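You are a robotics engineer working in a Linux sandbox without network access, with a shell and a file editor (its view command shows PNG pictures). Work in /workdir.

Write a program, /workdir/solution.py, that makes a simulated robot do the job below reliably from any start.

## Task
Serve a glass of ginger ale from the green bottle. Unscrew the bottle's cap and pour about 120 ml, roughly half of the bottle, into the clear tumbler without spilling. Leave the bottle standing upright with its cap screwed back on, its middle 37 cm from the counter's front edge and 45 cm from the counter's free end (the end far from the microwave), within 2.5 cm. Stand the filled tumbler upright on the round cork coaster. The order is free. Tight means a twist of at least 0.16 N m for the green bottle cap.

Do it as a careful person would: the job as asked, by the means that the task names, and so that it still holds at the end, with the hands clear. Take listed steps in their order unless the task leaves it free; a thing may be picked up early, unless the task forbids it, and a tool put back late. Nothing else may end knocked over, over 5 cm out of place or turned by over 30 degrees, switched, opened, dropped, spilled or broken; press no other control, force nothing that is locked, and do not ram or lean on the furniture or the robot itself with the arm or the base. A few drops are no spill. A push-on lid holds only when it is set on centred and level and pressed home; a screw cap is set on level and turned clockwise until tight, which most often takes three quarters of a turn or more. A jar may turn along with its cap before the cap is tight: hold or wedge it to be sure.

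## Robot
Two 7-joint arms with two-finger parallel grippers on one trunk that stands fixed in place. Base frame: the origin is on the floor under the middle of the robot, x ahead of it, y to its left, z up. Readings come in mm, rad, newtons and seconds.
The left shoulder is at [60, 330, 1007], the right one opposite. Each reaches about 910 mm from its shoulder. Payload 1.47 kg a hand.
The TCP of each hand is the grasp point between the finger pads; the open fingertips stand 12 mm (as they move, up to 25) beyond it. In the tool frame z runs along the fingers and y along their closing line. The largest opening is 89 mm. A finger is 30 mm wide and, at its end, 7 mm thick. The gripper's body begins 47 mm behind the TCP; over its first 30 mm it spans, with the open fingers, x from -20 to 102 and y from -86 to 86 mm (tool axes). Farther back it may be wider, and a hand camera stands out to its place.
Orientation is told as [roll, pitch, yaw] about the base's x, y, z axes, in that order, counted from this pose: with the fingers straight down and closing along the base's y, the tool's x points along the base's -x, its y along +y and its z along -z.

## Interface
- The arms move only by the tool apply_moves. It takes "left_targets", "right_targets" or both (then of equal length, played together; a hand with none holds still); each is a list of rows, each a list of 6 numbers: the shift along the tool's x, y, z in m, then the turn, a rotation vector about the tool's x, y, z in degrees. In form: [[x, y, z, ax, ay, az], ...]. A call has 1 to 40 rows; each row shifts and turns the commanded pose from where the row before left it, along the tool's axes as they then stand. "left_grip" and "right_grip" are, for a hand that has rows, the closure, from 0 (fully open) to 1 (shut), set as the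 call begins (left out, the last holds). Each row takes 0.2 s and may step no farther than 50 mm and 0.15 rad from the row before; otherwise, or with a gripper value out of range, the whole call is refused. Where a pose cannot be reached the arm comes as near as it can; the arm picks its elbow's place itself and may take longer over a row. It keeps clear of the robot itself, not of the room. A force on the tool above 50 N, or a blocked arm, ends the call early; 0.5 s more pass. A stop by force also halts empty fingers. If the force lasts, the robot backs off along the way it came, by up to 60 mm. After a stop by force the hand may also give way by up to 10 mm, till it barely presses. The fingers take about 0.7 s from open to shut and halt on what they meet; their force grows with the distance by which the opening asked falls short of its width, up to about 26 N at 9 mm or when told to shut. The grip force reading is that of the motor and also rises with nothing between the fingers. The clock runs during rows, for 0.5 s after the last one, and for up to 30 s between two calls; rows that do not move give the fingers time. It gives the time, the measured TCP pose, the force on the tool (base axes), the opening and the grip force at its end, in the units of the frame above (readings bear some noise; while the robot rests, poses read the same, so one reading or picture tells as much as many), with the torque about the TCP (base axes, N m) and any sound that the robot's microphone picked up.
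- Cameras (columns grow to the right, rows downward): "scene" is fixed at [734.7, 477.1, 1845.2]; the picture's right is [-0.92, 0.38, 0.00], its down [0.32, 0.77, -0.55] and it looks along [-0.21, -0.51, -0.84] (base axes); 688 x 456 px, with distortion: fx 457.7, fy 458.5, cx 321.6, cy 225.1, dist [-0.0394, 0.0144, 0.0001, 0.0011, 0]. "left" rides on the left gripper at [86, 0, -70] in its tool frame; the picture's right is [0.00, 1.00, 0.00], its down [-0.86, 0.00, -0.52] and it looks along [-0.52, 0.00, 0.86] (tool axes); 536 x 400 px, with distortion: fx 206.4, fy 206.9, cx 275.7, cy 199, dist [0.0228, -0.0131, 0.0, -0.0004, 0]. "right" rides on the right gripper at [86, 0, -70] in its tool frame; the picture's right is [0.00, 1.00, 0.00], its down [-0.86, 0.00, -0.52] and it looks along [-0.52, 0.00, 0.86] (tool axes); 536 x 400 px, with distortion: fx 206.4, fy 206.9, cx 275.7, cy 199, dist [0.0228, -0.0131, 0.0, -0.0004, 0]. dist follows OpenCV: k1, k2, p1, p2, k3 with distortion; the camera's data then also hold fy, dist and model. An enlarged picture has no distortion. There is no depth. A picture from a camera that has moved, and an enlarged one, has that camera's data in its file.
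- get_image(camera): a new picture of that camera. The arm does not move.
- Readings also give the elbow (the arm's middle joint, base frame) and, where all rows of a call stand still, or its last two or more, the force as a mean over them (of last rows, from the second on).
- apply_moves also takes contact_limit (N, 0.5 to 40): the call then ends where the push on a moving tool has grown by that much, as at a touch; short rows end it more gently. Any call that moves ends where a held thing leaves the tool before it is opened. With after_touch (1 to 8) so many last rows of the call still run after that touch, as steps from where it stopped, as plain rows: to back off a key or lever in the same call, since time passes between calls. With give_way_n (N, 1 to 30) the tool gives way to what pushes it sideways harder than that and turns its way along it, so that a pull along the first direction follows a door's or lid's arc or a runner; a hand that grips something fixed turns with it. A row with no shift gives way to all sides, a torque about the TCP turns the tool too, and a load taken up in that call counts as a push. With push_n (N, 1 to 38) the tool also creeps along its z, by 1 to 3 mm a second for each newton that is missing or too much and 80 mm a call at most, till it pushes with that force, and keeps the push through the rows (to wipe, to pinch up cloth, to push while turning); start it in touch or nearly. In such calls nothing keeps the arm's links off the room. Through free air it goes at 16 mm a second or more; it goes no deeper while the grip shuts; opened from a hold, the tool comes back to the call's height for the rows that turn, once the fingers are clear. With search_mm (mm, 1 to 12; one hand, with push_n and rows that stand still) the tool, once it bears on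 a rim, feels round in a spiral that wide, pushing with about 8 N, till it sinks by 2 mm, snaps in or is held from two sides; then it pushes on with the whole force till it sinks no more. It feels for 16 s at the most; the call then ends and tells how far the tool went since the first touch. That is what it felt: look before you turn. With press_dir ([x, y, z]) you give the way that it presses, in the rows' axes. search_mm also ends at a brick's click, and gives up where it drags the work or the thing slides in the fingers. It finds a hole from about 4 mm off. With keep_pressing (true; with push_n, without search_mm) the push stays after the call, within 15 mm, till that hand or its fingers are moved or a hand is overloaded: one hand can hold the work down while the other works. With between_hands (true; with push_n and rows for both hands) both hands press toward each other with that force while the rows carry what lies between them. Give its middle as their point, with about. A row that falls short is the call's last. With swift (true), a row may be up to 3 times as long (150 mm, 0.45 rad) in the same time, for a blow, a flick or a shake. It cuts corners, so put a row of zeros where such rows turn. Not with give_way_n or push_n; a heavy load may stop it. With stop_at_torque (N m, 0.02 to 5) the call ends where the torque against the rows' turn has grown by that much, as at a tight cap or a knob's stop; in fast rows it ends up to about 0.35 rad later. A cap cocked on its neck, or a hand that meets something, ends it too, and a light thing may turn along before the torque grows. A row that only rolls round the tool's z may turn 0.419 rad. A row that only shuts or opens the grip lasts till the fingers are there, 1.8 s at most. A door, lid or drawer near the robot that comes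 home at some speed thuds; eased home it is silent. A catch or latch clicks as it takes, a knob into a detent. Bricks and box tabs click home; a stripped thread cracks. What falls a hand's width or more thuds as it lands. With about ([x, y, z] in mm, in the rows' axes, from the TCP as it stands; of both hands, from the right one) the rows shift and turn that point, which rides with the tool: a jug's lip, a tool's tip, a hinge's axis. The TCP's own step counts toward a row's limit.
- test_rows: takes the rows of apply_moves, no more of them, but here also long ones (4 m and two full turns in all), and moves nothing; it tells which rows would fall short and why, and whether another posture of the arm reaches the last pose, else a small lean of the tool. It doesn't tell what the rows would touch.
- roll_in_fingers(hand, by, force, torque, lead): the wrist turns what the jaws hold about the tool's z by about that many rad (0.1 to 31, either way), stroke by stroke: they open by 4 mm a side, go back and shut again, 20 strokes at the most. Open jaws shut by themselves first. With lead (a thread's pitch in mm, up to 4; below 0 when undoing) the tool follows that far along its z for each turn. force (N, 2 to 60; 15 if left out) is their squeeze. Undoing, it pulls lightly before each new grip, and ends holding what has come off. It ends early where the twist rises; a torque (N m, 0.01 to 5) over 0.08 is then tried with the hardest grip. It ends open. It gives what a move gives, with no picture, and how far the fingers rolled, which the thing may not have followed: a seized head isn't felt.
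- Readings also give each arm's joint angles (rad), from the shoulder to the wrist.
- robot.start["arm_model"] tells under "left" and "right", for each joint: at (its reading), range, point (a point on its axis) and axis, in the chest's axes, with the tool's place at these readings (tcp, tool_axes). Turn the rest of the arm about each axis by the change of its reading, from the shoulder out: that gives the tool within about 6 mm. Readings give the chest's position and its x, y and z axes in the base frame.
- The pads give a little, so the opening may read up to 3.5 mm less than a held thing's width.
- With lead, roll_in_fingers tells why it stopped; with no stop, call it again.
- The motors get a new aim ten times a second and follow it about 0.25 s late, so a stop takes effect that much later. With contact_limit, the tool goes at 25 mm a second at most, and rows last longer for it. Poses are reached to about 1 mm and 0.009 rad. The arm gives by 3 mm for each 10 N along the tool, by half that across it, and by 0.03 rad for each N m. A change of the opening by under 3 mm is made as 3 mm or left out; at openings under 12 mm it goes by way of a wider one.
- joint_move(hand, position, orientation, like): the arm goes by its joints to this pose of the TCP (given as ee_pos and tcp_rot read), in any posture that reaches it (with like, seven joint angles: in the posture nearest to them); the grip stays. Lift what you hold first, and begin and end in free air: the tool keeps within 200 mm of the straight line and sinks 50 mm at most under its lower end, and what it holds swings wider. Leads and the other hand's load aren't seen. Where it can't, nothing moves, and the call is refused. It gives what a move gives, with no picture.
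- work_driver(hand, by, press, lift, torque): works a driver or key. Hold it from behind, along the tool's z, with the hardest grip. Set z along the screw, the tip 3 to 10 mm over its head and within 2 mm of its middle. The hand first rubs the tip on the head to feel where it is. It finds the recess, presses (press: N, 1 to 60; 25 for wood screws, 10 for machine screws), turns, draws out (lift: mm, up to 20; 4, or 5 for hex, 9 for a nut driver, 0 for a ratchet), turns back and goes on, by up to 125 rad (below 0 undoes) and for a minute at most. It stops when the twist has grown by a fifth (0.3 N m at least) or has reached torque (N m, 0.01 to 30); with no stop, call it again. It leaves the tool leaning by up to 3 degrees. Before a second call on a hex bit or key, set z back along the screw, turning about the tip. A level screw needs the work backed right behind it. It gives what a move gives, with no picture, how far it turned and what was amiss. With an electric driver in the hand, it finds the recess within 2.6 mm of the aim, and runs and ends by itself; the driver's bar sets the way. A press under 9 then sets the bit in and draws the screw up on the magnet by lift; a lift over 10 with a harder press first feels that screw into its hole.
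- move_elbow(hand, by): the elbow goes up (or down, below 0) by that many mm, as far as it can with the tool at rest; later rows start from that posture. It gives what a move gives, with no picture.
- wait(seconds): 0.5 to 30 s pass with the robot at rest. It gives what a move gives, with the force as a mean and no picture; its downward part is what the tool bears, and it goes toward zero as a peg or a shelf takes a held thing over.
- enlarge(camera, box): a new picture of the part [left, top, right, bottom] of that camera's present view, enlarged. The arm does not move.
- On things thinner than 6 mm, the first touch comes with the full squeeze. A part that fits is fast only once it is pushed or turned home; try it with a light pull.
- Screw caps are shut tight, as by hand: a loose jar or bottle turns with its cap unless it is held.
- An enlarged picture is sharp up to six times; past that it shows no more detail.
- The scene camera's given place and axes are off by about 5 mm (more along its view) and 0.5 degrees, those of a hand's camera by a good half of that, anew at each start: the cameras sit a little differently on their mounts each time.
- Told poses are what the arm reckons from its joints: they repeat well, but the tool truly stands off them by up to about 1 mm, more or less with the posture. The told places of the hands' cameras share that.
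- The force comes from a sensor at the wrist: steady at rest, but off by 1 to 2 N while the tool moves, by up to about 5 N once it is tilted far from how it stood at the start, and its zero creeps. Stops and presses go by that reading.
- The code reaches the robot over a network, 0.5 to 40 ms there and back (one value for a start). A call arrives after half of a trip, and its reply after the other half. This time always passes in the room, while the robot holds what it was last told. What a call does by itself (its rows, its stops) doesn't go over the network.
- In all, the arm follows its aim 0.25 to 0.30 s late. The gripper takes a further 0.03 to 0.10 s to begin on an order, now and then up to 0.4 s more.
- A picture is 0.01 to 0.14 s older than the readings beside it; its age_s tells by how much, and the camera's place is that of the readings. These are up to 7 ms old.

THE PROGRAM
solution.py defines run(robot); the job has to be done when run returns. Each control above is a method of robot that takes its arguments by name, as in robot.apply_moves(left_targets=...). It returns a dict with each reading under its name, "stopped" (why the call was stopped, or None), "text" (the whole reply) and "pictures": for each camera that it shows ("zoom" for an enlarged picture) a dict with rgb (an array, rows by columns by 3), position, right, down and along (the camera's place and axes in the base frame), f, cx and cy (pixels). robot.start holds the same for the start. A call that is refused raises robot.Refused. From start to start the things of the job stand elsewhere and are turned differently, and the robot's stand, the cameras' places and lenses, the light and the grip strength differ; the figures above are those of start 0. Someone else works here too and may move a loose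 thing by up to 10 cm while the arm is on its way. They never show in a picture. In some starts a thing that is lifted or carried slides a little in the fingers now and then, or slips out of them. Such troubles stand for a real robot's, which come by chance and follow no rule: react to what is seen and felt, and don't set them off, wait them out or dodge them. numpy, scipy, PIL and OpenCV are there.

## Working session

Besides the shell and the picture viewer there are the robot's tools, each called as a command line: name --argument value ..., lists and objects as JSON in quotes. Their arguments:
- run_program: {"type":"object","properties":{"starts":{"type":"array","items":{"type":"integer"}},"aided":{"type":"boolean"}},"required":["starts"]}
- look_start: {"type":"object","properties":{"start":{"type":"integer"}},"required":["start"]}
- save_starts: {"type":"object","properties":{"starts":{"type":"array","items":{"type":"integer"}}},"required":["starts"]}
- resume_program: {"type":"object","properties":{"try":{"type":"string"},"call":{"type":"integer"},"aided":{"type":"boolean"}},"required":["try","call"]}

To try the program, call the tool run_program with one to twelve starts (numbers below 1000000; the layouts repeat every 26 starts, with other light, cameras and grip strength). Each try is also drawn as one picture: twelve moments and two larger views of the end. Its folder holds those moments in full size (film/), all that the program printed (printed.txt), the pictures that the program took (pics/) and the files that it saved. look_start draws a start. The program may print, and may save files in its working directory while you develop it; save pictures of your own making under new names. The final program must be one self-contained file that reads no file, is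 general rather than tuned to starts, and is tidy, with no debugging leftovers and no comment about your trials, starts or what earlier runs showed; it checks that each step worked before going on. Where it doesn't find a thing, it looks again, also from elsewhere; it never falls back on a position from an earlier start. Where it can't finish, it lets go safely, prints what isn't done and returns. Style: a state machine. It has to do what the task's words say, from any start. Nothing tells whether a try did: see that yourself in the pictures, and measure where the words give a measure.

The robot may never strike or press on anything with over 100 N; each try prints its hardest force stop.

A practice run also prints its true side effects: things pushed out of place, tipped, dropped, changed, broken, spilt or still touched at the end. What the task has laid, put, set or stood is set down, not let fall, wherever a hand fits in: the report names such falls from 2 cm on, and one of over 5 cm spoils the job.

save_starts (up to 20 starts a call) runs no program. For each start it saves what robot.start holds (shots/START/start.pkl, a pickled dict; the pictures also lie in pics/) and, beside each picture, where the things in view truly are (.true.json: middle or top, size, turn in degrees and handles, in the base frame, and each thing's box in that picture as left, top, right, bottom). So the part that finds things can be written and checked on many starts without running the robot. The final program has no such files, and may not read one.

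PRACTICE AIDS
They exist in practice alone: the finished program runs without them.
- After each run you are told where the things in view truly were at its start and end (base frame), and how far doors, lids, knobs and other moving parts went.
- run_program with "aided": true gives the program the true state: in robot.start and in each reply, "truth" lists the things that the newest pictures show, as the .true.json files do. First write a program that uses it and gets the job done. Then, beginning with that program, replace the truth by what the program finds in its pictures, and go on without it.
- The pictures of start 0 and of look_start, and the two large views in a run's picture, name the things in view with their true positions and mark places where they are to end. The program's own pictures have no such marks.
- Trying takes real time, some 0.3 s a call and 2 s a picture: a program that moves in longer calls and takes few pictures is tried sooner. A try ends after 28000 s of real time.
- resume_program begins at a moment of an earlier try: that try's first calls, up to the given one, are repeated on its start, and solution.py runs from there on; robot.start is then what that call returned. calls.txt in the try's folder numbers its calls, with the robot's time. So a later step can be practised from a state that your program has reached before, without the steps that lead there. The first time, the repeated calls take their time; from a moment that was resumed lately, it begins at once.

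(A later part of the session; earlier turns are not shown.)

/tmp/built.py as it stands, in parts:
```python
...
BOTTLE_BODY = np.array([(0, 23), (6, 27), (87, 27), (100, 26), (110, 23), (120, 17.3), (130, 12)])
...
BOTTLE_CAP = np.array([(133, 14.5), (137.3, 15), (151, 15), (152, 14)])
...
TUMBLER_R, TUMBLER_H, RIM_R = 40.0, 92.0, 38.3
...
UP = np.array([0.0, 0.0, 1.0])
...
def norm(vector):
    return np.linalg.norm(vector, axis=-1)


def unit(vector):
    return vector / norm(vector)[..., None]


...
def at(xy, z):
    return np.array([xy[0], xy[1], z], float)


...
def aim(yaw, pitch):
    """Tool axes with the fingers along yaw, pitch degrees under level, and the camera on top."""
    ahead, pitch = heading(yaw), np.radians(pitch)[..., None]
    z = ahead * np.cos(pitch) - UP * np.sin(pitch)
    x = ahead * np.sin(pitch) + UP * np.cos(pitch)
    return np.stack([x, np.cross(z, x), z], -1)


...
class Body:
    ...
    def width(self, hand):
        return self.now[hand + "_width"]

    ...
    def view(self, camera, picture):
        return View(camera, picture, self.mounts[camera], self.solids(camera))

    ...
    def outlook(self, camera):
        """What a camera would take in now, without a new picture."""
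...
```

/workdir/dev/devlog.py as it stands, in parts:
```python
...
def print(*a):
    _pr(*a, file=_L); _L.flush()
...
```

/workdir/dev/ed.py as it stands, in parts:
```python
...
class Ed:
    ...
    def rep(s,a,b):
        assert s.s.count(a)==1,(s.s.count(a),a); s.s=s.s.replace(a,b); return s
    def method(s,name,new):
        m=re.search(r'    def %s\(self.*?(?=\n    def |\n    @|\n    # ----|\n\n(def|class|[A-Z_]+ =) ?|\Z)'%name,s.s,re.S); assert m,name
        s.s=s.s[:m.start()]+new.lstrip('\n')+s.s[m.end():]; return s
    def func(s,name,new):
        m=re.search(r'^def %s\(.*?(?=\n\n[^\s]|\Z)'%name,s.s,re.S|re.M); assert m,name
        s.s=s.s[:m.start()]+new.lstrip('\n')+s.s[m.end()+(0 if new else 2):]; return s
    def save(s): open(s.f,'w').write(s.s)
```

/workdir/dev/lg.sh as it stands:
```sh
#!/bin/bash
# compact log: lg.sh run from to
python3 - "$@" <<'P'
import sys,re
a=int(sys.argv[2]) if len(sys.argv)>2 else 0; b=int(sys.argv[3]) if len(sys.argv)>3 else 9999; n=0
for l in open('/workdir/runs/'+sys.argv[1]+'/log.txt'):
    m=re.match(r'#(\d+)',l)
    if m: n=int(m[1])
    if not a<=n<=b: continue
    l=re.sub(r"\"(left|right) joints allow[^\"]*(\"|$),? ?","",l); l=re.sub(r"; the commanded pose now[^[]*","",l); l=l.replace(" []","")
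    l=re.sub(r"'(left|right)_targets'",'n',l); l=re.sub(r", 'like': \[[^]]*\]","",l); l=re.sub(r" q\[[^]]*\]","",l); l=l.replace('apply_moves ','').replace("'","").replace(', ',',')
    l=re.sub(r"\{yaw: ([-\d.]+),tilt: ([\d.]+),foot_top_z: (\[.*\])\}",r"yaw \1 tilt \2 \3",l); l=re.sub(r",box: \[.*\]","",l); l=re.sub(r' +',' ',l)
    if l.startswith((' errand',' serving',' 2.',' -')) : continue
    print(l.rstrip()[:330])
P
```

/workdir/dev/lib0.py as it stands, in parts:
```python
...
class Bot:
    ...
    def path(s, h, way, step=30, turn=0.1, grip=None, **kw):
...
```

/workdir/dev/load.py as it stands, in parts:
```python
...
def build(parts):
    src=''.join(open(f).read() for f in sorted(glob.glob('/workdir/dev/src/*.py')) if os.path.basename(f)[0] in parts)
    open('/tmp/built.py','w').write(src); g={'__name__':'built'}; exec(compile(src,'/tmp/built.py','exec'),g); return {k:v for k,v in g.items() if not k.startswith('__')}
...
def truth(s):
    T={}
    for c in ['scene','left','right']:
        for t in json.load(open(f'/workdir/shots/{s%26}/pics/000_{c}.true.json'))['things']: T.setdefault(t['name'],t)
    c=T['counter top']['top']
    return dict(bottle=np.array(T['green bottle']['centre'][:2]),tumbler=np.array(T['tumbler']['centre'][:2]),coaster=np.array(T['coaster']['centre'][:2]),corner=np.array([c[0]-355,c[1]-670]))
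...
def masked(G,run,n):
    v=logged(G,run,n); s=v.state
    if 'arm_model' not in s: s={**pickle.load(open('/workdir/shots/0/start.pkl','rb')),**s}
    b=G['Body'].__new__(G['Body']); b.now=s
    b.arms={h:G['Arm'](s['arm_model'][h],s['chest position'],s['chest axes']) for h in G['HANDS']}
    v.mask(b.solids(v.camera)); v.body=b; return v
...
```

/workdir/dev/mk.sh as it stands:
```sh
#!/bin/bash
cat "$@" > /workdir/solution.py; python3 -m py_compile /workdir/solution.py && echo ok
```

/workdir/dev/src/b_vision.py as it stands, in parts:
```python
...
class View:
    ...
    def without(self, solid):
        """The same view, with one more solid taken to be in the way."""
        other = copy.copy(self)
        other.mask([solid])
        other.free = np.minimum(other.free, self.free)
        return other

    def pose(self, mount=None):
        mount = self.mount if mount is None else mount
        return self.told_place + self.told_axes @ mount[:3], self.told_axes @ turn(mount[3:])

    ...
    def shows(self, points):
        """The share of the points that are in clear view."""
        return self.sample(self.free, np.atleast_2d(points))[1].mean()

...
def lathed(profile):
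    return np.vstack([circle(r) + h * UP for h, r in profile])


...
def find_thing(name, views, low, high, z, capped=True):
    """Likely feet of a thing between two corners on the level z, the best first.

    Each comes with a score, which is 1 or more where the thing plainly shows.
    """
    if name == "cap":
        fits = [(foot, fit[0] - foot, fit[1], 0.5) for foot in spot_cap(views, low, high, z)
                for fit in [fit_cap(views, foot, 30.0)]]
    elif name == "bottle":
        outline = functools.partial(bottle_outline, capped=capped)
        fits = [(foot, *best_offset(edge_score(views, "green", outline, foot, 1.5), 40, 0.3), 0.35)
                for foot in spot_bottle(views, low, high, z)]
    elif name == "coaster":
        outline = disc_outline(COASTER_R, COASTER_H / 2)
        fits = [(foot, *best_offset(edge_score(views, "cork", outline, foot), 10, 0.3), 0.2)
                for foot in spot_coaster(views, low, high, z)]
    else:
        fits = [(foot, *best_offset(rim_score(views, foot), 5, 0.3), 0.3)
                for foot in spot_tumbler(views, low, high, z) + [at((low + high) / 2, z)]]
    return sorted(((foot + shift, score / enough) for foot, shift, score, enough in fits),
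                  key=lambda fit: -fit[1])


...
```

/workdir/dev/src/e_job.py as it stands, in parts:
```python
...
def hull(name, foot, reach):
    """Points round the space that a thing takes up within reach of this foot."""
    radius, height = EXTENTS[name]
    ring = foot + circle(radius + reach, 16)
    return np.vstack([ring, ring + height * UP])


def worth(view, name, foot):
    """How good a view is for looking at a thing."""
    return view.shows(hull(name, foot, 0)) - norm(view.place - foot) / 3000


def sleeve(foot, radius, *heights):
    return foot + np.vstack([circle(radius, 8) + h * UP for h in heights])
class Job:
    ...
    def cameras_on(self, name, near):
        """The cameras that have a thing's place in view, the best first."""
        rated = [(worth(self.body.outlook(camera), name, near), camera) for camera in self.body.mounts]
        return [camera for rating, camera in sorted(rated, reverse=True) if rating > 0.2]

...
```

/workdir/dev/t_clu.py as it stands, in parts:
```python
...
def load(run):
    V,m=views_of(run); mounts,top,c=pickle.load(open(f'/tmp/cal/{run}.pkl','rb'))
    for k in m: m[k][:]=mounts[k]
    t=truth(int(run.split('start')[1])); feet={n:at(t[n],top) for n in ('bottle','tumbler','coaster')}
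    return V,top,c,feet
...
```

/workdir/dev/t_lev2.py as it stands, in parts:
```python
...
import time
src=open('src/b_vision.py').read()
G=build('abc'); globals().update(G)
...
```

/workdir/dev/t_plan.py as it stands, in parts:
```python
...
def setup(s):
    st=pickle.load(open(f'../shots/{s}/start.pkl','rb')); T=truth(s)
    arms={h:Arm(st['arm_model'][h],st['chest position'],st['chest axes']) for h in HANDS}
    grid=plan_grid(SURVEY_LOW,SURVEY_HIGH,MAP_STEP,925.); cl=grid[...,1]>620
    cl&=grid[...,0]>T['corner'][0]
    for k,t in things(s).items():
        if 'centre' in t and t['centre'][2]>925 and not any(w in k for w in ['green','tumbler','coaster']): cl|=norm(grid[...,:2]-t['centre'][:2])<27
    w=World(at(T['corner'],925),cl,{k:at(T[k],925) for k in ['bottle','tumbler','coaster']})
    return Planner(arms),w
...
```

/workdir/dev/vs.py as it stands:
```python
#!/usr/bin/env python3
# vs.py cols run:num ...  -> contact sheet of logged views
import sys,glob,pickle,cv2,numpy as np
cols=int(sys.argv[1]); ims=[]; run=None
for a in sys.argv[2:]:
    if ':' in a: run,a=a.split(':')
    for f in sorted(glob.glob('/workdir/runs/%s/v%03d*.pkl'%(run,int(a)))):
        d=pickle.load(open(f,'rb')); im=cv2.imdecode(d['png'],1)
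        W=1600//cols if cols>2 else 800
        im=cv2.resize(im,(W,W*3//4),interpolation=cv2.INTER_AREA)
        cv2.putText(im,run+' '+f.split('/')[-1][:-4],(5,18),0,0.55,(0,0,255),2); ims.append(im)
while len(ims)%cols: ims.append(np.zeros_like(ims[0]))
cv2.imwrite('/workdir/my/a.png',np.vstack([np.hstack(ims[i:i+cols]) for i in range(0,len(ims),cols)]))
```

```bash
cd /workdir/dev; for r in 022_start58 022_start40 022_start62; do grep -B4 "TROUBLE the tumbler has moved" ../runs/$r/log.txt | cut -c1-200; grep "truth tumbler" ../runs/$r/log.txt | tail -1 >/dev/null; done; ./vs.py 3 022_start58:57 022_start58:58 022_start58:126 022_start58:278 022_start40:185 022_start62:64
```

```text
#277 t=548.8 (2s) enlarge {'camera': 'right', 'box': [3, 180, 93, 246]}  
      find coaster 1 [([439.1, -29.6, 926.3], 1.16)]
#278 t=548.8 (2s) enlarge {'camera': 'left', 'box': [206, 108, 411, 261]}  
      find tumbler 1 [([450.8, -54.0, 932.3], 1.19), ([454.7, -32.3, 932.3], 0.56), ([442.9, -27.4, 932.3], 0.44), ([454.1, -20.3, 932.3], 0.43)]
  !! #278 transfer TROUBLE the tumbler has moved by 27 mm
--
#297 t=565.4 (2s) enlarge {'camera': 'right', 'box': [2, 179, 91, 245]}  
      find coaster 1 [([439.2, -29.6, 926.3], 1.2)]
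#298 t=565.4 (2s) enlarge {'camera': 'left', 'box': [200, 108, 407, 262]}  
      find tumbler 1 [([449.0, -52.6, 932.3], 1.14), ([452.6, -31.3, 932.3], 0.6), ([442.6, -27.2, 932.3], 0.5), ([452.8, -20.6, 932.3], 0.3)]
  !! #298 transfer TROUBLE the tumbler has moved by 24 mm
--
#318 t=582.7 (2s) enlarge {'camera': 'left', 'box': [203, 111, 415, 270]}  
      find tumbler 1 [([452.5, -33.9, 932.3], 0.59), ([414.0, -16.6, 932.3], 0.41), ([442.2, -28.9, 932.3], 0.36), ([454.0, -23.8, 932.3], 0.32)]
#319 t=582.7 (2s) enlarge {'camera': 'left', 'box': [34, 25, 536, 400]}  
      find tumbler 1 [([446.5, -54.2, 932.3], 1.01), ([515.9, 11.0, 932.3], 0.55), ([419.9, 63.1, 932.3], 0.47), ([442.4, -27.9, 932.3], 0.31)]
  !! #319 transfer TROUBLE the tumbler has moved by 31 mm
--
#338 t=599.8 (2s) enlarge {'camera': 'right', 'box': [2, 179, 91, 245]}  
      find coaster 1 [([439.2, -29.6, 926.3], 1.18)]
#339 t=599.8 (2s) enlarge {'camera': 'left', 'box': [199, 110, 406, 264]}  
      find tumbler 1 [([446.9, -48.6, 932.3], 1.16), ([448.4, -15.1, 932.3], 0.61), ([451.7, -30.1, 932.3], 0.61), ([442.0, -24.4, 932.3], 0.51)]
  !! #339 transfer TROUBLE the tumbler has moved by 20 mm
#184 t=410.7 (2s) enlarge {'camera': 'right', 'box': [98, 145, 439, 400]}  
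      find coaster 1 [([403.2, 96.5, 924.5], 0.11)]
#185 t=410.7 (2s) enlarge {'camera': 'right', 'box': [177, 109, 363, 248]}  
      find tumbler 1 [([520.1, 141.7, 930.5], 1.06), ([517.4, 183.3, 930.5], 0.18), ([537.0, 168.4, 930.5], 0.1), ([528.2, 165.4, 930.5], 0.09)]
  !! #185 transfer TROUBLE the tumbler has moved by 18 mm
--
#205 t=428.5 (3s) enlarge {'camera': 'right', 'box': [101, 144, 441, 398]}  
      find coaster 1 [([402.6, 96.3, 924.5], 0.11)]
#206 t=428.5 (2s) enlarge {'camera': 'right', 'box': [179, 109, 365, 248]}  
      find tumbler 1 [([519.2, 142.9, 930.5], 1.03), ([516.6, 184.2, 930.5], 0.15), ([527.6, 164.4, 930.5], 0.09), ([539.3, 165.8, 930.5], 0.05)]
  !! #206 transfer TROUBLE the tumbler has moved by 16 mm
#63 t=111.3 (3s) enlarge {'camera': 'right', 'box': [69, 77, 251, 212]}  
      find coaster 1 [([560.2, 129.2, 924.5], 0.96)]
#64 t=111.3 (4s) enlarge {'camera': 'right', 'box': [115, 79, 204, 146]}  
      find tumbler 1 [([563.1, 125.0, 930.5], 1.28), ([587.5, 138.7, 930.5], 1.0), ([552.8, 148.3, 930.5], 0.42), ([553.6, 146.4, 930.5], 0.39)]
  !! #64 transfer TROUBLE the tumbler has moved by 16 mm
```

View /workdir/my/a.png

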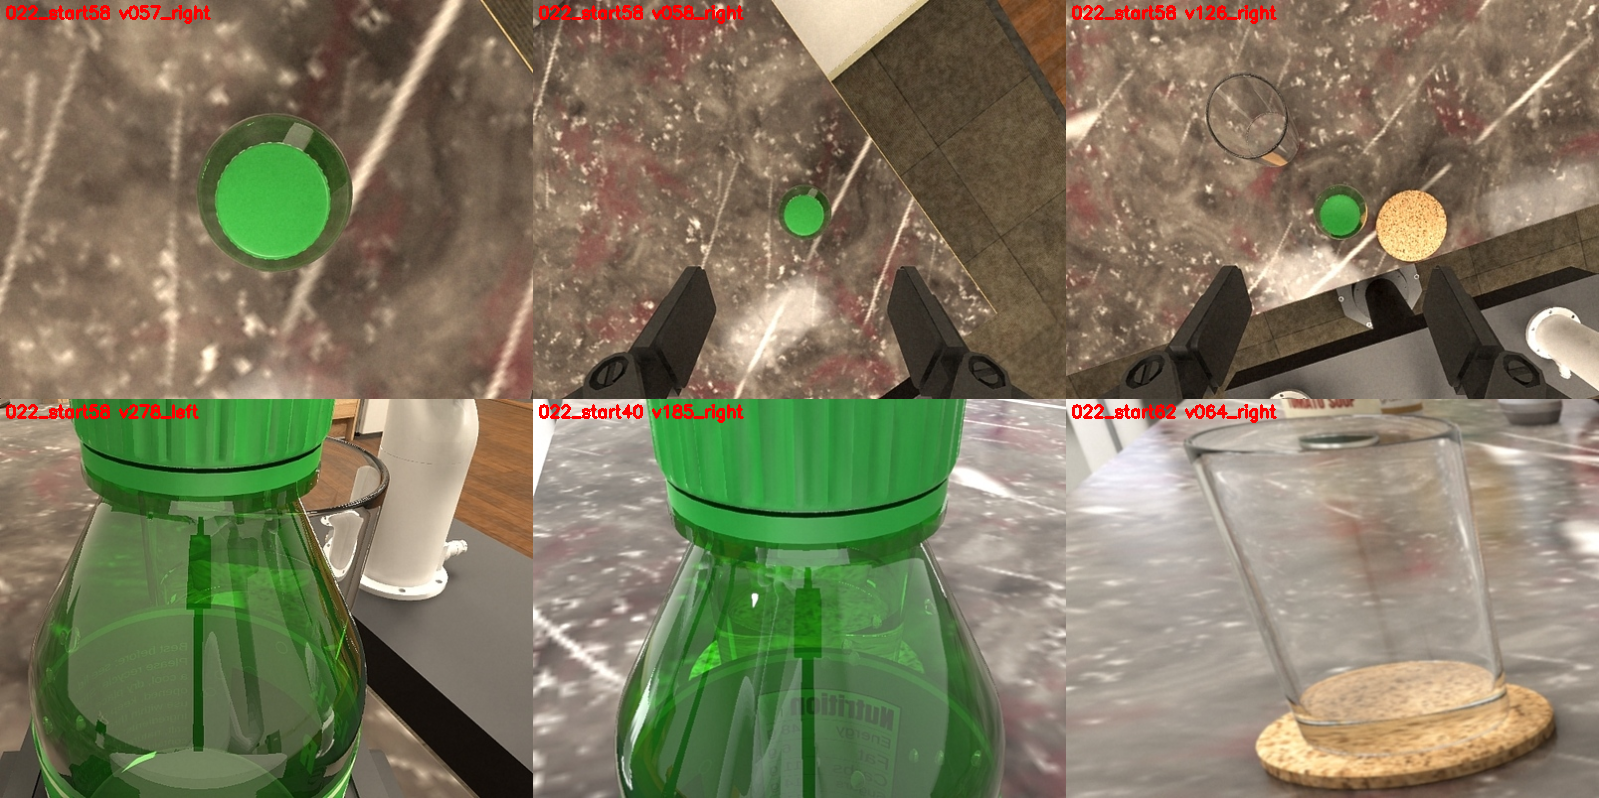

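```bash
cd /workdir/dev; cat > t_sc.py <<'E'
from load import *
import re
for name,key,h in (('bottle','green bottle',74),('tumbler','tumbler',46),('coaster','coaster',3)):
    good,bad=[],[]
    for f in sorted(glob.glob('/workdir/runs/*/log.txt')):
        run=f.split('/')[-2]
        if run<'015': continue
        tr=None;n=0
        for l in open(f):
            m=re.match(r'#(\d+)',l)
            if m: n=int(m[1])
            m=re.match(r'\s+truth %s \[(.*?)\]'%key,l)
            if m: tr=np.array(m[1].split(),float)
            if l.strip().startswith('find %s 1 '%name) and tr is not None:
                r=eval(l.strip().split(' ',3)[3])
                for k,(p,s) in enumerate(r):
                    e=np.linalg.norm(np.array(p[:2])-tr[:2])
                    if e<12 and k==0: good.append((s,run,n,round(e)))
                    elif e>=12: bad.append((s,run,n,round(e),k))
    print(name,len(good),'good low',sorted(good)[:14],'\n  bad high',sorted(bad)[::-1][:22])
E
python3 t_sc.py
```

```text
bottle 1053 good low [(0.78, '022_start58', 371, 2), (0.78, '022_start58', 389, 2), (0.79, '022_start58', 390, 2), (0.86, '022_start58', 126, 4), (0.87, '022_start58', 372, 8), (0.91, '022_start58', 57, 3), (0.91, '022_start58', 59, 3), (0.91, '022_start58', 83, 4), (0.93, '022_start58', 58, 4), (0.93, '022_start58', 81, 3), (0.93, '022_start58', 125, 3), (0.95, '022_start58', 82, 3), (0.97, '022_start58', 127, 3), (1.01, '022_start58', 198, 2)] 
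  bad high [(0.39, '022_start58', 390, 20, 1), (0.39, '022_start58', 372, 28, 2), (0.23, '022_start58', 372, 75, 3), (0.2, '022_start58', 390, 88, 2), (0.16, '022_start58', 390, 174, 3)]
tumbler 796 good low [(0.21, '015_start14', 53, 7), (0.4, '022_start22', 222, 3), (0.41, '021_start40', 59, 10), (0.48, '020_start40', 59, 0), (0.48, '022_start40', 62, 3), (0.49, '019_start24', 261, 1), (0.49, '020_start40', 60, 8), (0.5, '021_start40', 60, 6), (0.53, '022_start40', 63, 7), (0.61, '022_start22', 221, 4), (0.62, '022_start8', 212, 4), (0.66, '019_start20', 171, 2), (0.68, '019_start41', 179, 5), (0.7, '018_start1', 93, 2)] 
  bad high [(2.43, '021_start58', 17, 21, 0), (1.65, '020_start49', 18, 24, 0), (1.48, '020_start46', 60, 13, 0), (1.46, '019_start18', 70, 17, 0), (1.38, '022_start62', 84, 13, 0), (1.28, '022_start62', 64, 16, 0), (1.19, '022_start58', 278, 28, 0), (1.19, '019_start18', 52, 17, 0), (1.16, '022_start58', 339, 22, 0), (1.14, '022_start58', 298, 26, 0), (1.06, '022_start40', 185, 19, 0), (1.05, '022_start40', 227, 15, 0), (1.05, '015_start10', 185, 19, 2), (1.03, '022_start40', 206, 18, 0), (1.01, '022_start58', 319, 27, 0), (1.0, '022_start62', 64, 29, 1), (0.99, '022_start58', 360, 28, 0), (0.99, '015_start7', 157, 26, 0), (0.95, '018_start1', 200, 26, 0), (0.94, '019_start25', 172, 48, 0), (0.91, '022_start55', 194, 106, 0), (0.9, '020_start24', 25, 17, 0)]
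coaster 432 good low [(0.03, '015_start13', 86, 9), (0.14, '022_start47', 53, 11), (0.18, '021_start47', 49, 9), (0.36, '022_start62', 204, 8), (0.42, '020_start53', 195, 4), (0.47, '020_start48', 169, 4), (0.48, '020_start49', 194, 11), (0.5, '019_start24', 23, 10), (0.54, '020_start48', 170, 7), (0.56, '019_start21', 103, 9), (0.58, '020_start54', 188, 12), (0.61, '020_start52', 161, 4), (0.61, '020_start54', 187, 0), (0.62, '020_start52', 160, 1)] 
  bad high [(0.96, '019_start21', 193, 14, 0), (0.89, '022_start40', 60, 12, 0), (0.86, '021_start40', 57, 14, 0), (0.81, '015_start3', 133, 13, 0), (0.8, '020_start24', 161, 12, 0), (0.79, '022_start22', 200, 13, 0), (0.79, '020_start22', 185, 13, 0), (0.76, '022_start58', 256, 39, 0), (0.74, '022_start62', 82, 12, 0), (0.71, '022_start62', 62, 14, 0), (0.68, '019_start41', 176, 23, 0), (0.67, '020_start49', 195, 12, 0), (0.64, '022_start22', 199, 12, 0), (0.64, '020_start22', 184, 13, 0), (0.63, '022_start58', 255, 39, 0), (0.53, '020_start48', 185, 15, 0), (0.51, '022_start64', 166, 14, 0), (0.5, '022_start40', 213, 33, 0), (0.49, '022_start58', 162, 151, 0), (0.47, '022_start40', 192, 33, 0), (0.47, '021_start56', 59, 174, 0), (0.4, '015_start13', 152, 22, 0)]
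```

```bash
cd /workdir/dev; cat > t_sc2.py <<'E'
from load import *
import re
G=build('abcde'); globals().update(G)
rows=[]
for name,key,h in (('tumbler','tumbler',92),('coaster','coaster',3),('bottle','green bottle',0)):
    for f in sorted(glob.glob('/workdir/runs/*/log.txt')):
        run=f.split('/')[-2]
        if run<'019': continue
        tr=None;n=0;st=''
        for l in open(f):
            m=re.match(r'#(\d+)',l)
            if m: n=int(m[1])
            if l.startswith('====='): st=l.split()[1]
            m=re.match(r'\s+truth %s \[(.*?)\]'%key,l)
            if m: tr=np.array(m[1].split(),float)
            if l.strip().startswith('find %s 1 '%name) and tr is not None:
                p,s=eval(l.strip().split(' ',3)[3])[0]
                if s<1: continue
                d=pickle.load(open(glob.glob(f'/workdir/runs/{run}/v{n:03d}*')[0],'rb')); eye=np.array(d['picture']['position'])
                v=eye-np.array(p)-h*UP; dist=norm(v); sn=max(v[2]/dist,.05)
                rows.append((name,norm(np.array(p[:2])-tr[:2]),(2+.006*dist)/sn,dist,sn,s,run,n,st,d['camera']))
for name in ('tumbler','coaster','bottle'):
    R=[r for r in rows if r[0]==name]; a=np.array([r[1:3] for r in R])
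    for lo,hi in ((0,4),(4,6),(6,9),(9,13),(13,20),(20,200)):
        k=(a[:,1]>=lo)&(a[:,1]<hi)
        if k.any(): print(name,'doubt',lo,hi,k.sum(),np.percentile(a[k,0],[50,90,100]))
    for r in sorted(R,key=lambda r:-r[1])[:14]:
        if r[1]>9: print('   ',np.round(r[1:6],2),*r[6:])
E
python3 t_sc2.py
```

```text
tumbler doubt 0 4 316 [ 2.07  3.62 21.25]
tumbler doubt 4 6 74 [ 1.79  4.08 24.49]
tumbler doubt 6 9 71 [2.25 2.56 3.63]
tumbler doubt 9 13 57 [ 2.13 16.23 28.09]
tumbler doubt 13 20 27 [ 2.33  3.88 11.9 ]
tumbler doubt 20 200 11 [11.68 16.85 17.23]
    [ 28.09  11.22 193.93   0.28   1.19] 022_start58 278 transfer left
    [ 26.59  11.37 196.19   0.28   1.01] 022_start58 319 transfer left
    [ 26.04  11.08 193.22   0.29   1.14] 022_start58 298 transfer left
    [ 24.49   4.85 198.3    0.66   1.65] 020_start49 18 transfer left
    [ 21.53  10.78 190.38   0.29   1.16] 022_start58 339 transfer left
    [ 21.25   3.23 147.36   0.89   2.43] 021_start58 17 transfer left
    [ 18.71  10.41 184.52   0.3    1.06] 022_start40 185 transfer right
    [ 17.76  10.49 185.1    0.3    1.03] 022_start40 206 transfer right
    [ 17.23  62.76 606.54   0.09   1.19] 019_start18 52 transfer right
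    [ 16.85  61.79 606.84   0.09   1.46] 019_start18 70 transfer right
    [ 15.55  43.07 477.86   0.11   1.28] 022_start62 64 transfer right
    [ 15.21  10.77 187.73   0.29   1.05] 022_start40 227 transfer right
    [ 13.16  42.37 480.62   0.12   1.38] 022_start62 84 transfer right
    [ 12.83  25.07 336.69   0.16   1.48] 020_start46 60 transfer right
coaster doubt 0 4 32 [1.56 2.25 2.6 ]
coaster doubt 4 6 25 [1.22 3.5  4.31]
coaster doubt 6 9 111 [1.9  4.83 6.39]
coaster doubt 9 13 83 [2.65 6.01 9.07]
coaster doubt 13 20 23 [ 4.29  9.31 11.1 ]
    [ 11.1   16.4  493.7    0.3    1.13] 021_start40 58 transfer right
    [ 10.06  16.41 494.84   0.3    1.19] 022_start40 61 transfer right
    [  9.97  16.49 494.76   0.3    1.14] 020_start40 58 transfer right
    [  9.07  10.51 370.74   0.4    1.  ] 020_start46 58 transfer right
bottle doubt 0 4 178 [1.67 3.45 5.1 ]
bottle doubt 4 6 396 [1.35 2.56 4.2 ]
bottle doubt 6 9 32 [1.48 2.08 6.75]
bottle doubt 9 13 52 [1.19 2.24 9.76]
bottle doubt 13 20 17 [1.43 2.03 2.21]
bottle doubt 20 200 2 [1.68 2.09 2.19]
    [  9.76   9.73 940.27   0.79   1.57] 019_start20 187 inspect scene
```

```bash
cd /workdir/dev; ./lg.sh 021_start58 14 21 | cut -c1-200;  ./lg.sh 020_start49 15 21 | cut -c1-200; ./vs.py 3 021_start58:15 021_start58:17 020_start49:18
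```

```text
#14 t=39.9 (5s) joint_move {hand: left} | l p[522.3,-137.6,1150.9] w88.8 F[0.7,1.9,-1.0] T[-0.28,0.03,-0.15]
#15 t=39.9 (2s) enlarge {camera: left}
 find tumbler 1 [([536.4,-202.9,926.3],2.52),([536.4,-202.9,926.3],2.52),([549.3,-188.9,926.3],0.25),([520.1,-182.8,926.3],0.16)]
#16 t=41.5 (3s) {n: 3} | l p[520.5,-135.8,1041.3] w88.8 F[-0.1,1.7,-1.2] T[-0.29,-0.04,-0.04]
 truth tumbler [ 499. -173. 971.] yaw 48.0 tilt 0 [925.0,1017.0]
#17 t=41.5 (2s) enlarge {camera: left}
 find tumbler 1 [([516.8,-184.6,926.3],2.43),([549.2,-190.2,926.3],0.27),([549.4,-217.9,926.3],0.27),([534.9,-207.8,926.3],0.2)]
 !! #17 transfer TROUBLE the tumbler has moved by 27 mm
transfer: the tumbler has moved by 27 mm
===== recover
#18 t=43.1 (3s) {n: 3} | l p[521.7,-135.6,1151.0] w88.8 F[0.6,2.0,-1.2] T[-0.3,0.01,-0.13]
#19 t=43.1 (2s) enlarge {camera: left}
 find bottle 1 [([681.9,-414.8,926.3],2.11)]
#20 t=43.1 (2s) enlarge {camera: right}
 find coaster 1 [([438.3,-22.9,926.3],0.95)]
#21 t=43.1 (3s) enlarge {camera: scene}
 find coaster 1 [([439.9,-27.6,926.3],1.41)]
#15 t=39.1 (2s) enlarge {camera: left}
 find tumbler 1 [([492.2,-223.3,924.6],2.45),([492.2,-223.3,924.6],2.45),([466.2,-237.6,924.6],0.22),([481.8,-201.0,924.6],0.2)]
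#16 t=40.6 (2s) {n: 3} | l p[482.5,-155.7,1039.3] w88.8 F[-0.7,0.6,0.3] T[0.04,0.04,0.09]
 truth tumbler [ 522. -276. 971.] yaw 31.0 tilt 0 [925.0,1017.0]
#17 t=40.6 (1s) enlarge {camera: left}
 truth tumbler [ 524. -279. 971.] yaw 31.0 tilt 0 [925.0,1017.0]
 find tumbler 1 [([481.5,-239.3,924.6],0.34),([495.5,-234.3,924.6],0.24),([503.9,-210.8,924.6],0.16),([492.7,-224.9,924.6],0.02)]
#18 t=40.6 (2s) enlarge {camera: left}
 truth tumbler [ 537. -301. 971.] yaw 32.0 tilt 0 [925.0,1017.0]
 find tumbler 1 [([524.4,-280.0,924.6],1.65),([593.0,-207.1,924.6],0.41),([418.9,-209.1,924.6],0.33),([492.8,-225.1,924.6],0.06)]
 !! #18 transfer TROUBLE the tumbler has moved by 65 mm
transfer: the tumbler has moved by 65 mm
===== recover
#19 t=42.3 (3s) {n: 3} | l p[483.0,-154.7,1149.0] w88.8 F[-1.0,0.6,-0.3] T[-0.02,0.0,0.13]
 truth tumbler [ 540. -308. 971.] yaw 32.0 tilt 0 [925.0,1017.0]
#20 t=42.3 (2s) enlarge {camera: left}
 find bottle 1 [([744.2,-276.9,924.6],2.18)]
#21 t=42.3 (2s) enlarge {camera: scene}
 find coaster 1 [([379.3,222.7,924.6],1.77)]
```

View /workdir/my/a.png

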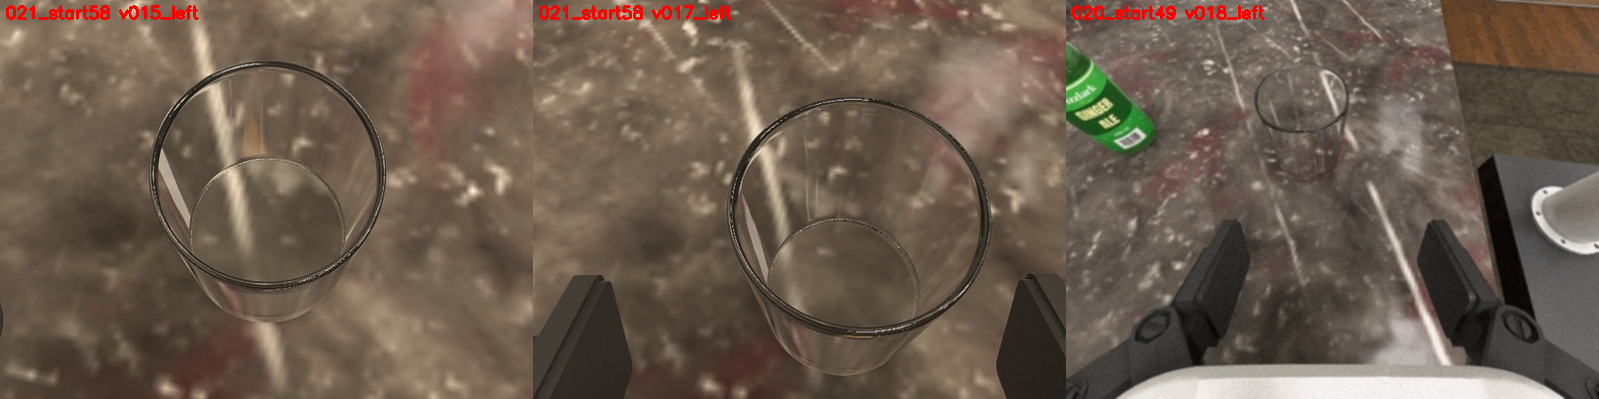

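```bash
cd /workdir/dev; cat > /tmp/e.py <<'E'
import sys; sys.path.insert(0,'/workdir/dev')
from ed import Ed
Ed('src/b_vision.py').rep("foot, 1.5), 40, 0.3), 0.35)","foot, 1.5), 40, 0.3), 0.2)").save()
e=Ed('src/e_job.py')
e.func('worth','''def worth(view, name, foot):
    """How good a view is for placing a thing: a far or a flat one magnifies the camera's errors."""
    ray = view.place - foot - (TUMBLER_H if name == "tumbler" else 0.0) * UP
    doubt = (2 + 0.006 * norm(ray)) / max(unit(ray)[2], 0.05)
    return view.shows(hull(name, foot, 0)) - doubt / 30
''')
e.method('find','''    def past_bottle(self, view, name):
        """The view without what the bottle hides of another thing."""
        if name == "bottle" or not self.world:
            return view
        shape = lathed(np.vstack([BOTTLE_BODY, BOTTLE_CAP]) + (0, 5))
        for hand, (held, grip, _) in self.held.items():
            if held == "bottle":
                place, axes = self.body.pose(hand)
                return view.without(place + (shape - grip.height * UP) @ aim(0.0, grip.pitch) @ axes.T)
        return view.without(self.world.feet["bottle"] + shape)

    def find(self, name, views, low, high, z):
        views = [self.past_bottle(view, name) for view in views]
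        return find_thing(name, views, low, high, z, self.cap == "on")
''')
e.rep('''        rated = [(worth(self.body.outlook(camera), name, near), camera) for camera in self.body.mounts]
''','''        rated = [(worth(self.past_bottle(self.body.outlook(camera), name), name, near), camera)
                 for camera in self.body.mounts]
''')
e.save()
E
python3 /tmp/e.py; cat > t_sc3.py <<'E'
from load import *
import re
G=build('abcde'); globals().update(G)
shape = lathed(np.vstack([BOTTLE_BODY, BOTTLE_CAP]) + (0, 5)); out=[]; ims=[]
for f in sorted(glob.glob('/workdir/runs/022*/log.txt')):
    run=f.split('/')[-2]; n=0;st=''
    for l in open(f):
        m=re.match(r'#(\d+)',l)
        if m: n=int(m[1])
        if l.startswith('====='): st=l.split()[1]
        if l.strip().startswith('find tumbler 1 '):
            v=masked(G,run,n)
            if v.camera=='scene' or abs(v.body.width(v.camera)-52)>4: continue
            p,s=eval(l.strip().split(' ',3)[3])[0]; tr=at(v.truth['tumbler'],p[2])
            place,axes=v.body.pose(v.camera); w=v.without(place+(shape-61*UP)@aim(0.,5.)@axes.T)
            q,s2=find_thing('tumbler',[w],tr[:2]-25,tr[:2]+26,p[2])[0]
            print(run,n,st,'tilt %.0f'%np.degrees(np.arccos((axes@aim(0.,5.).T)[2,2])),'old %.2f err %.0f'%(s,norm(p-tr)),'new %.2f err %.0f worth %.2f'%(s2,norm(q-tr),worth(w,'tumbler',tr)))
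E
python3 t_sc3.py
```

```text
022_start22 108 pour tilt 0 old 1.60 err 0 new 1.61 err 0 worth 0.45
022_start22 114 pour tilt 0 old 1.91 err 2 new 1.92 err 1 worth 0.20
022_start22 117 pour tilt 45 old 1.95 err 2 new 1.95 err 1 worth 0.41
022_start22 221 transfer tilt 0 old 0.61 err 4 new 0.17 err 34 worth -0.33
022_start22 222 transfer tilt 0 old 0.40 err 3 new 0.21 err 35 worth -0.33
022_start40 62 transfer tilt 0 old 0.48 err 3 new 0.48 err 3 worth -0.37
022_start40 63 transfer tilt 0 old 0.53 err 7 new 0.52 err 7 worth -0.37
022_start40 106 pour tilt 0 old 1.82 err 2 new 1.81 err 2 worth 0.50
022_start40 112 pour tilt 0 old 1.63 err 1 new 1.63 err 1 worth 0.21
022_start40 115 pour tilt 45 old 1.24 err 2 new 1.23 err 2 worth 0.42
022_start40 185 transfer tilt 0 old 1.06 err 19 new 0.38 err 36 worth -0.38
022_start40 206 transfer tilt 0 old 1.03 err 18 new 0.40 err 36 worth -0.38
022_start40 227 transfer tilt 0 old 1.05 err 15 new 0.00 err 35 worth -0.38
022_start42 111 pour tilt 0 old 1.72 err 5 new 1.72 err 5 worth 0.23
022_start42 114 pour tilt 45 old 1.36 err 6 new 1.38 err 6 worth 0.50
022_start47 54 transfer tilt 0 old 1.47 err 2 new 1.47 err 3 worth 0.47
022_start47 98 pour tilt 0 old 2.12 err 2 new 2.00 err 2 worth 0.32
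022_start47 104 pour tilt 0 old 1.89 err 1 new 1.90 err 1 worth 0.20
022_start47 107 pour tilt 45 old 1.47 err 1 new 1.49 err 1 worth 0.41
022_start55 78 pour tilt 0 old 2.01 err 1 new 2.02 err 1 worth 0.20
022_start55 81 pour tilt 20 old 2.21 err 1 new 2.22 err 1 worth 0.30
022_start55 84 pour tilt 45 old 1.77 err 2 new 1.77 err 2 worth 0.41
022_start55 193 transfer tilt 0 old 0.96 err 4 new 0.93 err 3 worth 0.41
022_start55 194 transfer tilt 0 old 0.91 err 106 new 0.52 err 1 worth 0.38
022_start58 163 pour tilt 0 old 1.90 err 2 new 1.90 err 2 worth 0.56
022_start58 169 pour tilt 0 old 2.10 err 1 new 2.14 err 1 worth 0.23
022_start58 172 pour tilt 45 old 1.80 err 1 new 1.82 err 1 worth 0.41
022_start58 278 transfer tilt 0 old 1.19 err 28 new 0.18 err 22 worth -0.34
022_start58 298 transfer tilt 0 old 1.14 err 26 new 0.11 err 7 worth -0.34
022_start58 318 transfer tilt 0 old 0.59 err 15 new 0.12 err 20 worth -0.34
022_start58 319 transfer tilt 0 old 1.01 err 27 new 0.15 err 29 worth -0.34
022_start58 339 transfer tilt 0 old 1.16 err 22 new 0.06 err 28 worth -0.34
022_start58 359 transfer tilt 0 old 0.66 err 15 new 0.13 err 7 worth -0.35
022_start58 360 transfer tilt 0 old 0.99 err 28 new 0.11 err 21 worth -0.35
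022_start59 74 transfer tilt 0 old 2.62 err 11 new 2.62 err 11 worth 0.04
022_start59 117 pour tilt 0 old 1.50 err 3 new 1.79 err 3 worth 0.10
022_start59 123 pour tilt 0 old 1.91 err 2 new 1.90 err 2 worth 0.20
022_start59 126 pour tilt 45 old 0.84 err 1 new 0.83 err 5 worth 0.41
022_start59 127 pour tilt 45 old 0.92 err 1 new 0.86 err 1 worth 0.41
022_start59 196 transfer tilt 0 old 0.86 err 1 new 0.67 err 22 worth -0.42
022_start59 197 transfer tilt 0 old 0.72 err 2 new 0.57 err 22 worth -0.42
022_start61 105 pour tilt 0 old 1.70 err 1 new 1.61 err 2 worth 0.35
022_start61 111 pour tilt 0 old 1.97 err 1 new 1.97 err 1 worth 0.17
022_start61 114 pour tilt 41 old 1.87 err 1 new 1.87 err 1 worth 0.32
022_start61 117 pour tilt 45 old 1.48 err 0 new 1.48 err 0 worth 0.44
022_start61 190 transfer tilt 0 old 0.90 err 2 new 0.28 err 26 worth -0.37
022_start61 191 transfer tilt 0 old 0.70 err 1 new 0.29 err 26 worth -0.37
022_start62 64 transfer tilt 0 old 1.28 err 16 new 1.27 err 15 worth -0.45
022_start62 84 transfer tilt 0 old 1.38 err 13 new 1.39 err 12 worth -0.42
022_start62 127 pour tilt 0 old 1.53 err 3 new 1.43 err 2 worth 0.36
022_start62 133 pour tilt 0 old 1.20 err 3 new 1.19 err 3 worth 0.24
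022_start62 136 pour tilt 45 old 1.25 err 1 new 1.24 err 1 worth 0.47
022_start62 205 transfer tilt 0 old 1.65 err 3 new 1.36 err 3 worth 0.23
022_start63 104 pour tilt 0 old 1.28 err 1 new 1.28 err 1 worth 0.58
022_start63 110 pour tilt 0 old 2.03 err 2 new 2.03 err 2 worth 0.23
022_start63 113 pour tilt 45 old 1.65 err 2 new 1.65 err 2 worth 0.41
022_start63 181 transfer tilt 0 old 1.68 err 0 new 1.69 err 0 worth 0.53
022_start64 70 pour tilt 0 old 1.90 err 6 new 1.95 err 6 worth 0.36
022_start64 76 pour tilt 0 old 2.03 err 4 new 2.03 err 5 worth 0.20
022_start64 79 pour tilt 45 old 2.13 err 3 new 2.14 err 3 worth 0.38
022_start64 187 transfer tilt 0 old 1.70 err 11 new 1.61 err 11 worth 0.08
022_start8 52 transfer tilt 0 old 2.04 err 3 new 2.22 err 3 worth -0.36
022_start8 100 pour tilt 0 old 1.98 err 0 new 1.98 err 0 worth 0.51
022_start8 106 pour tilt 0 old 1.97 err 1 new 1.96 err 1 worth 0.20
022_start8 109 pour tilt 45 old 1.79 err 0 new 1.79 err 1 worth 0.41
022_start8 211 transfer tilt 0 old 0.81 err 4 new 0.33 err 32 worth -0.32
022_start8 212 transfer tilt 0 old 0.62 err 4 new 0.27 err 32 worth -0.32
```

```bash
cd /workdir/dev; sed -i "s/for k in \['bottle','tumbler','coaster'\]})/for k in ['bottle','tumbler','coaster']},UP)/" t_plan.py; ./mk.sh src/*.py devlog.py; rm -rf src_023; cp -r src src_023
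```

```text
ok
```

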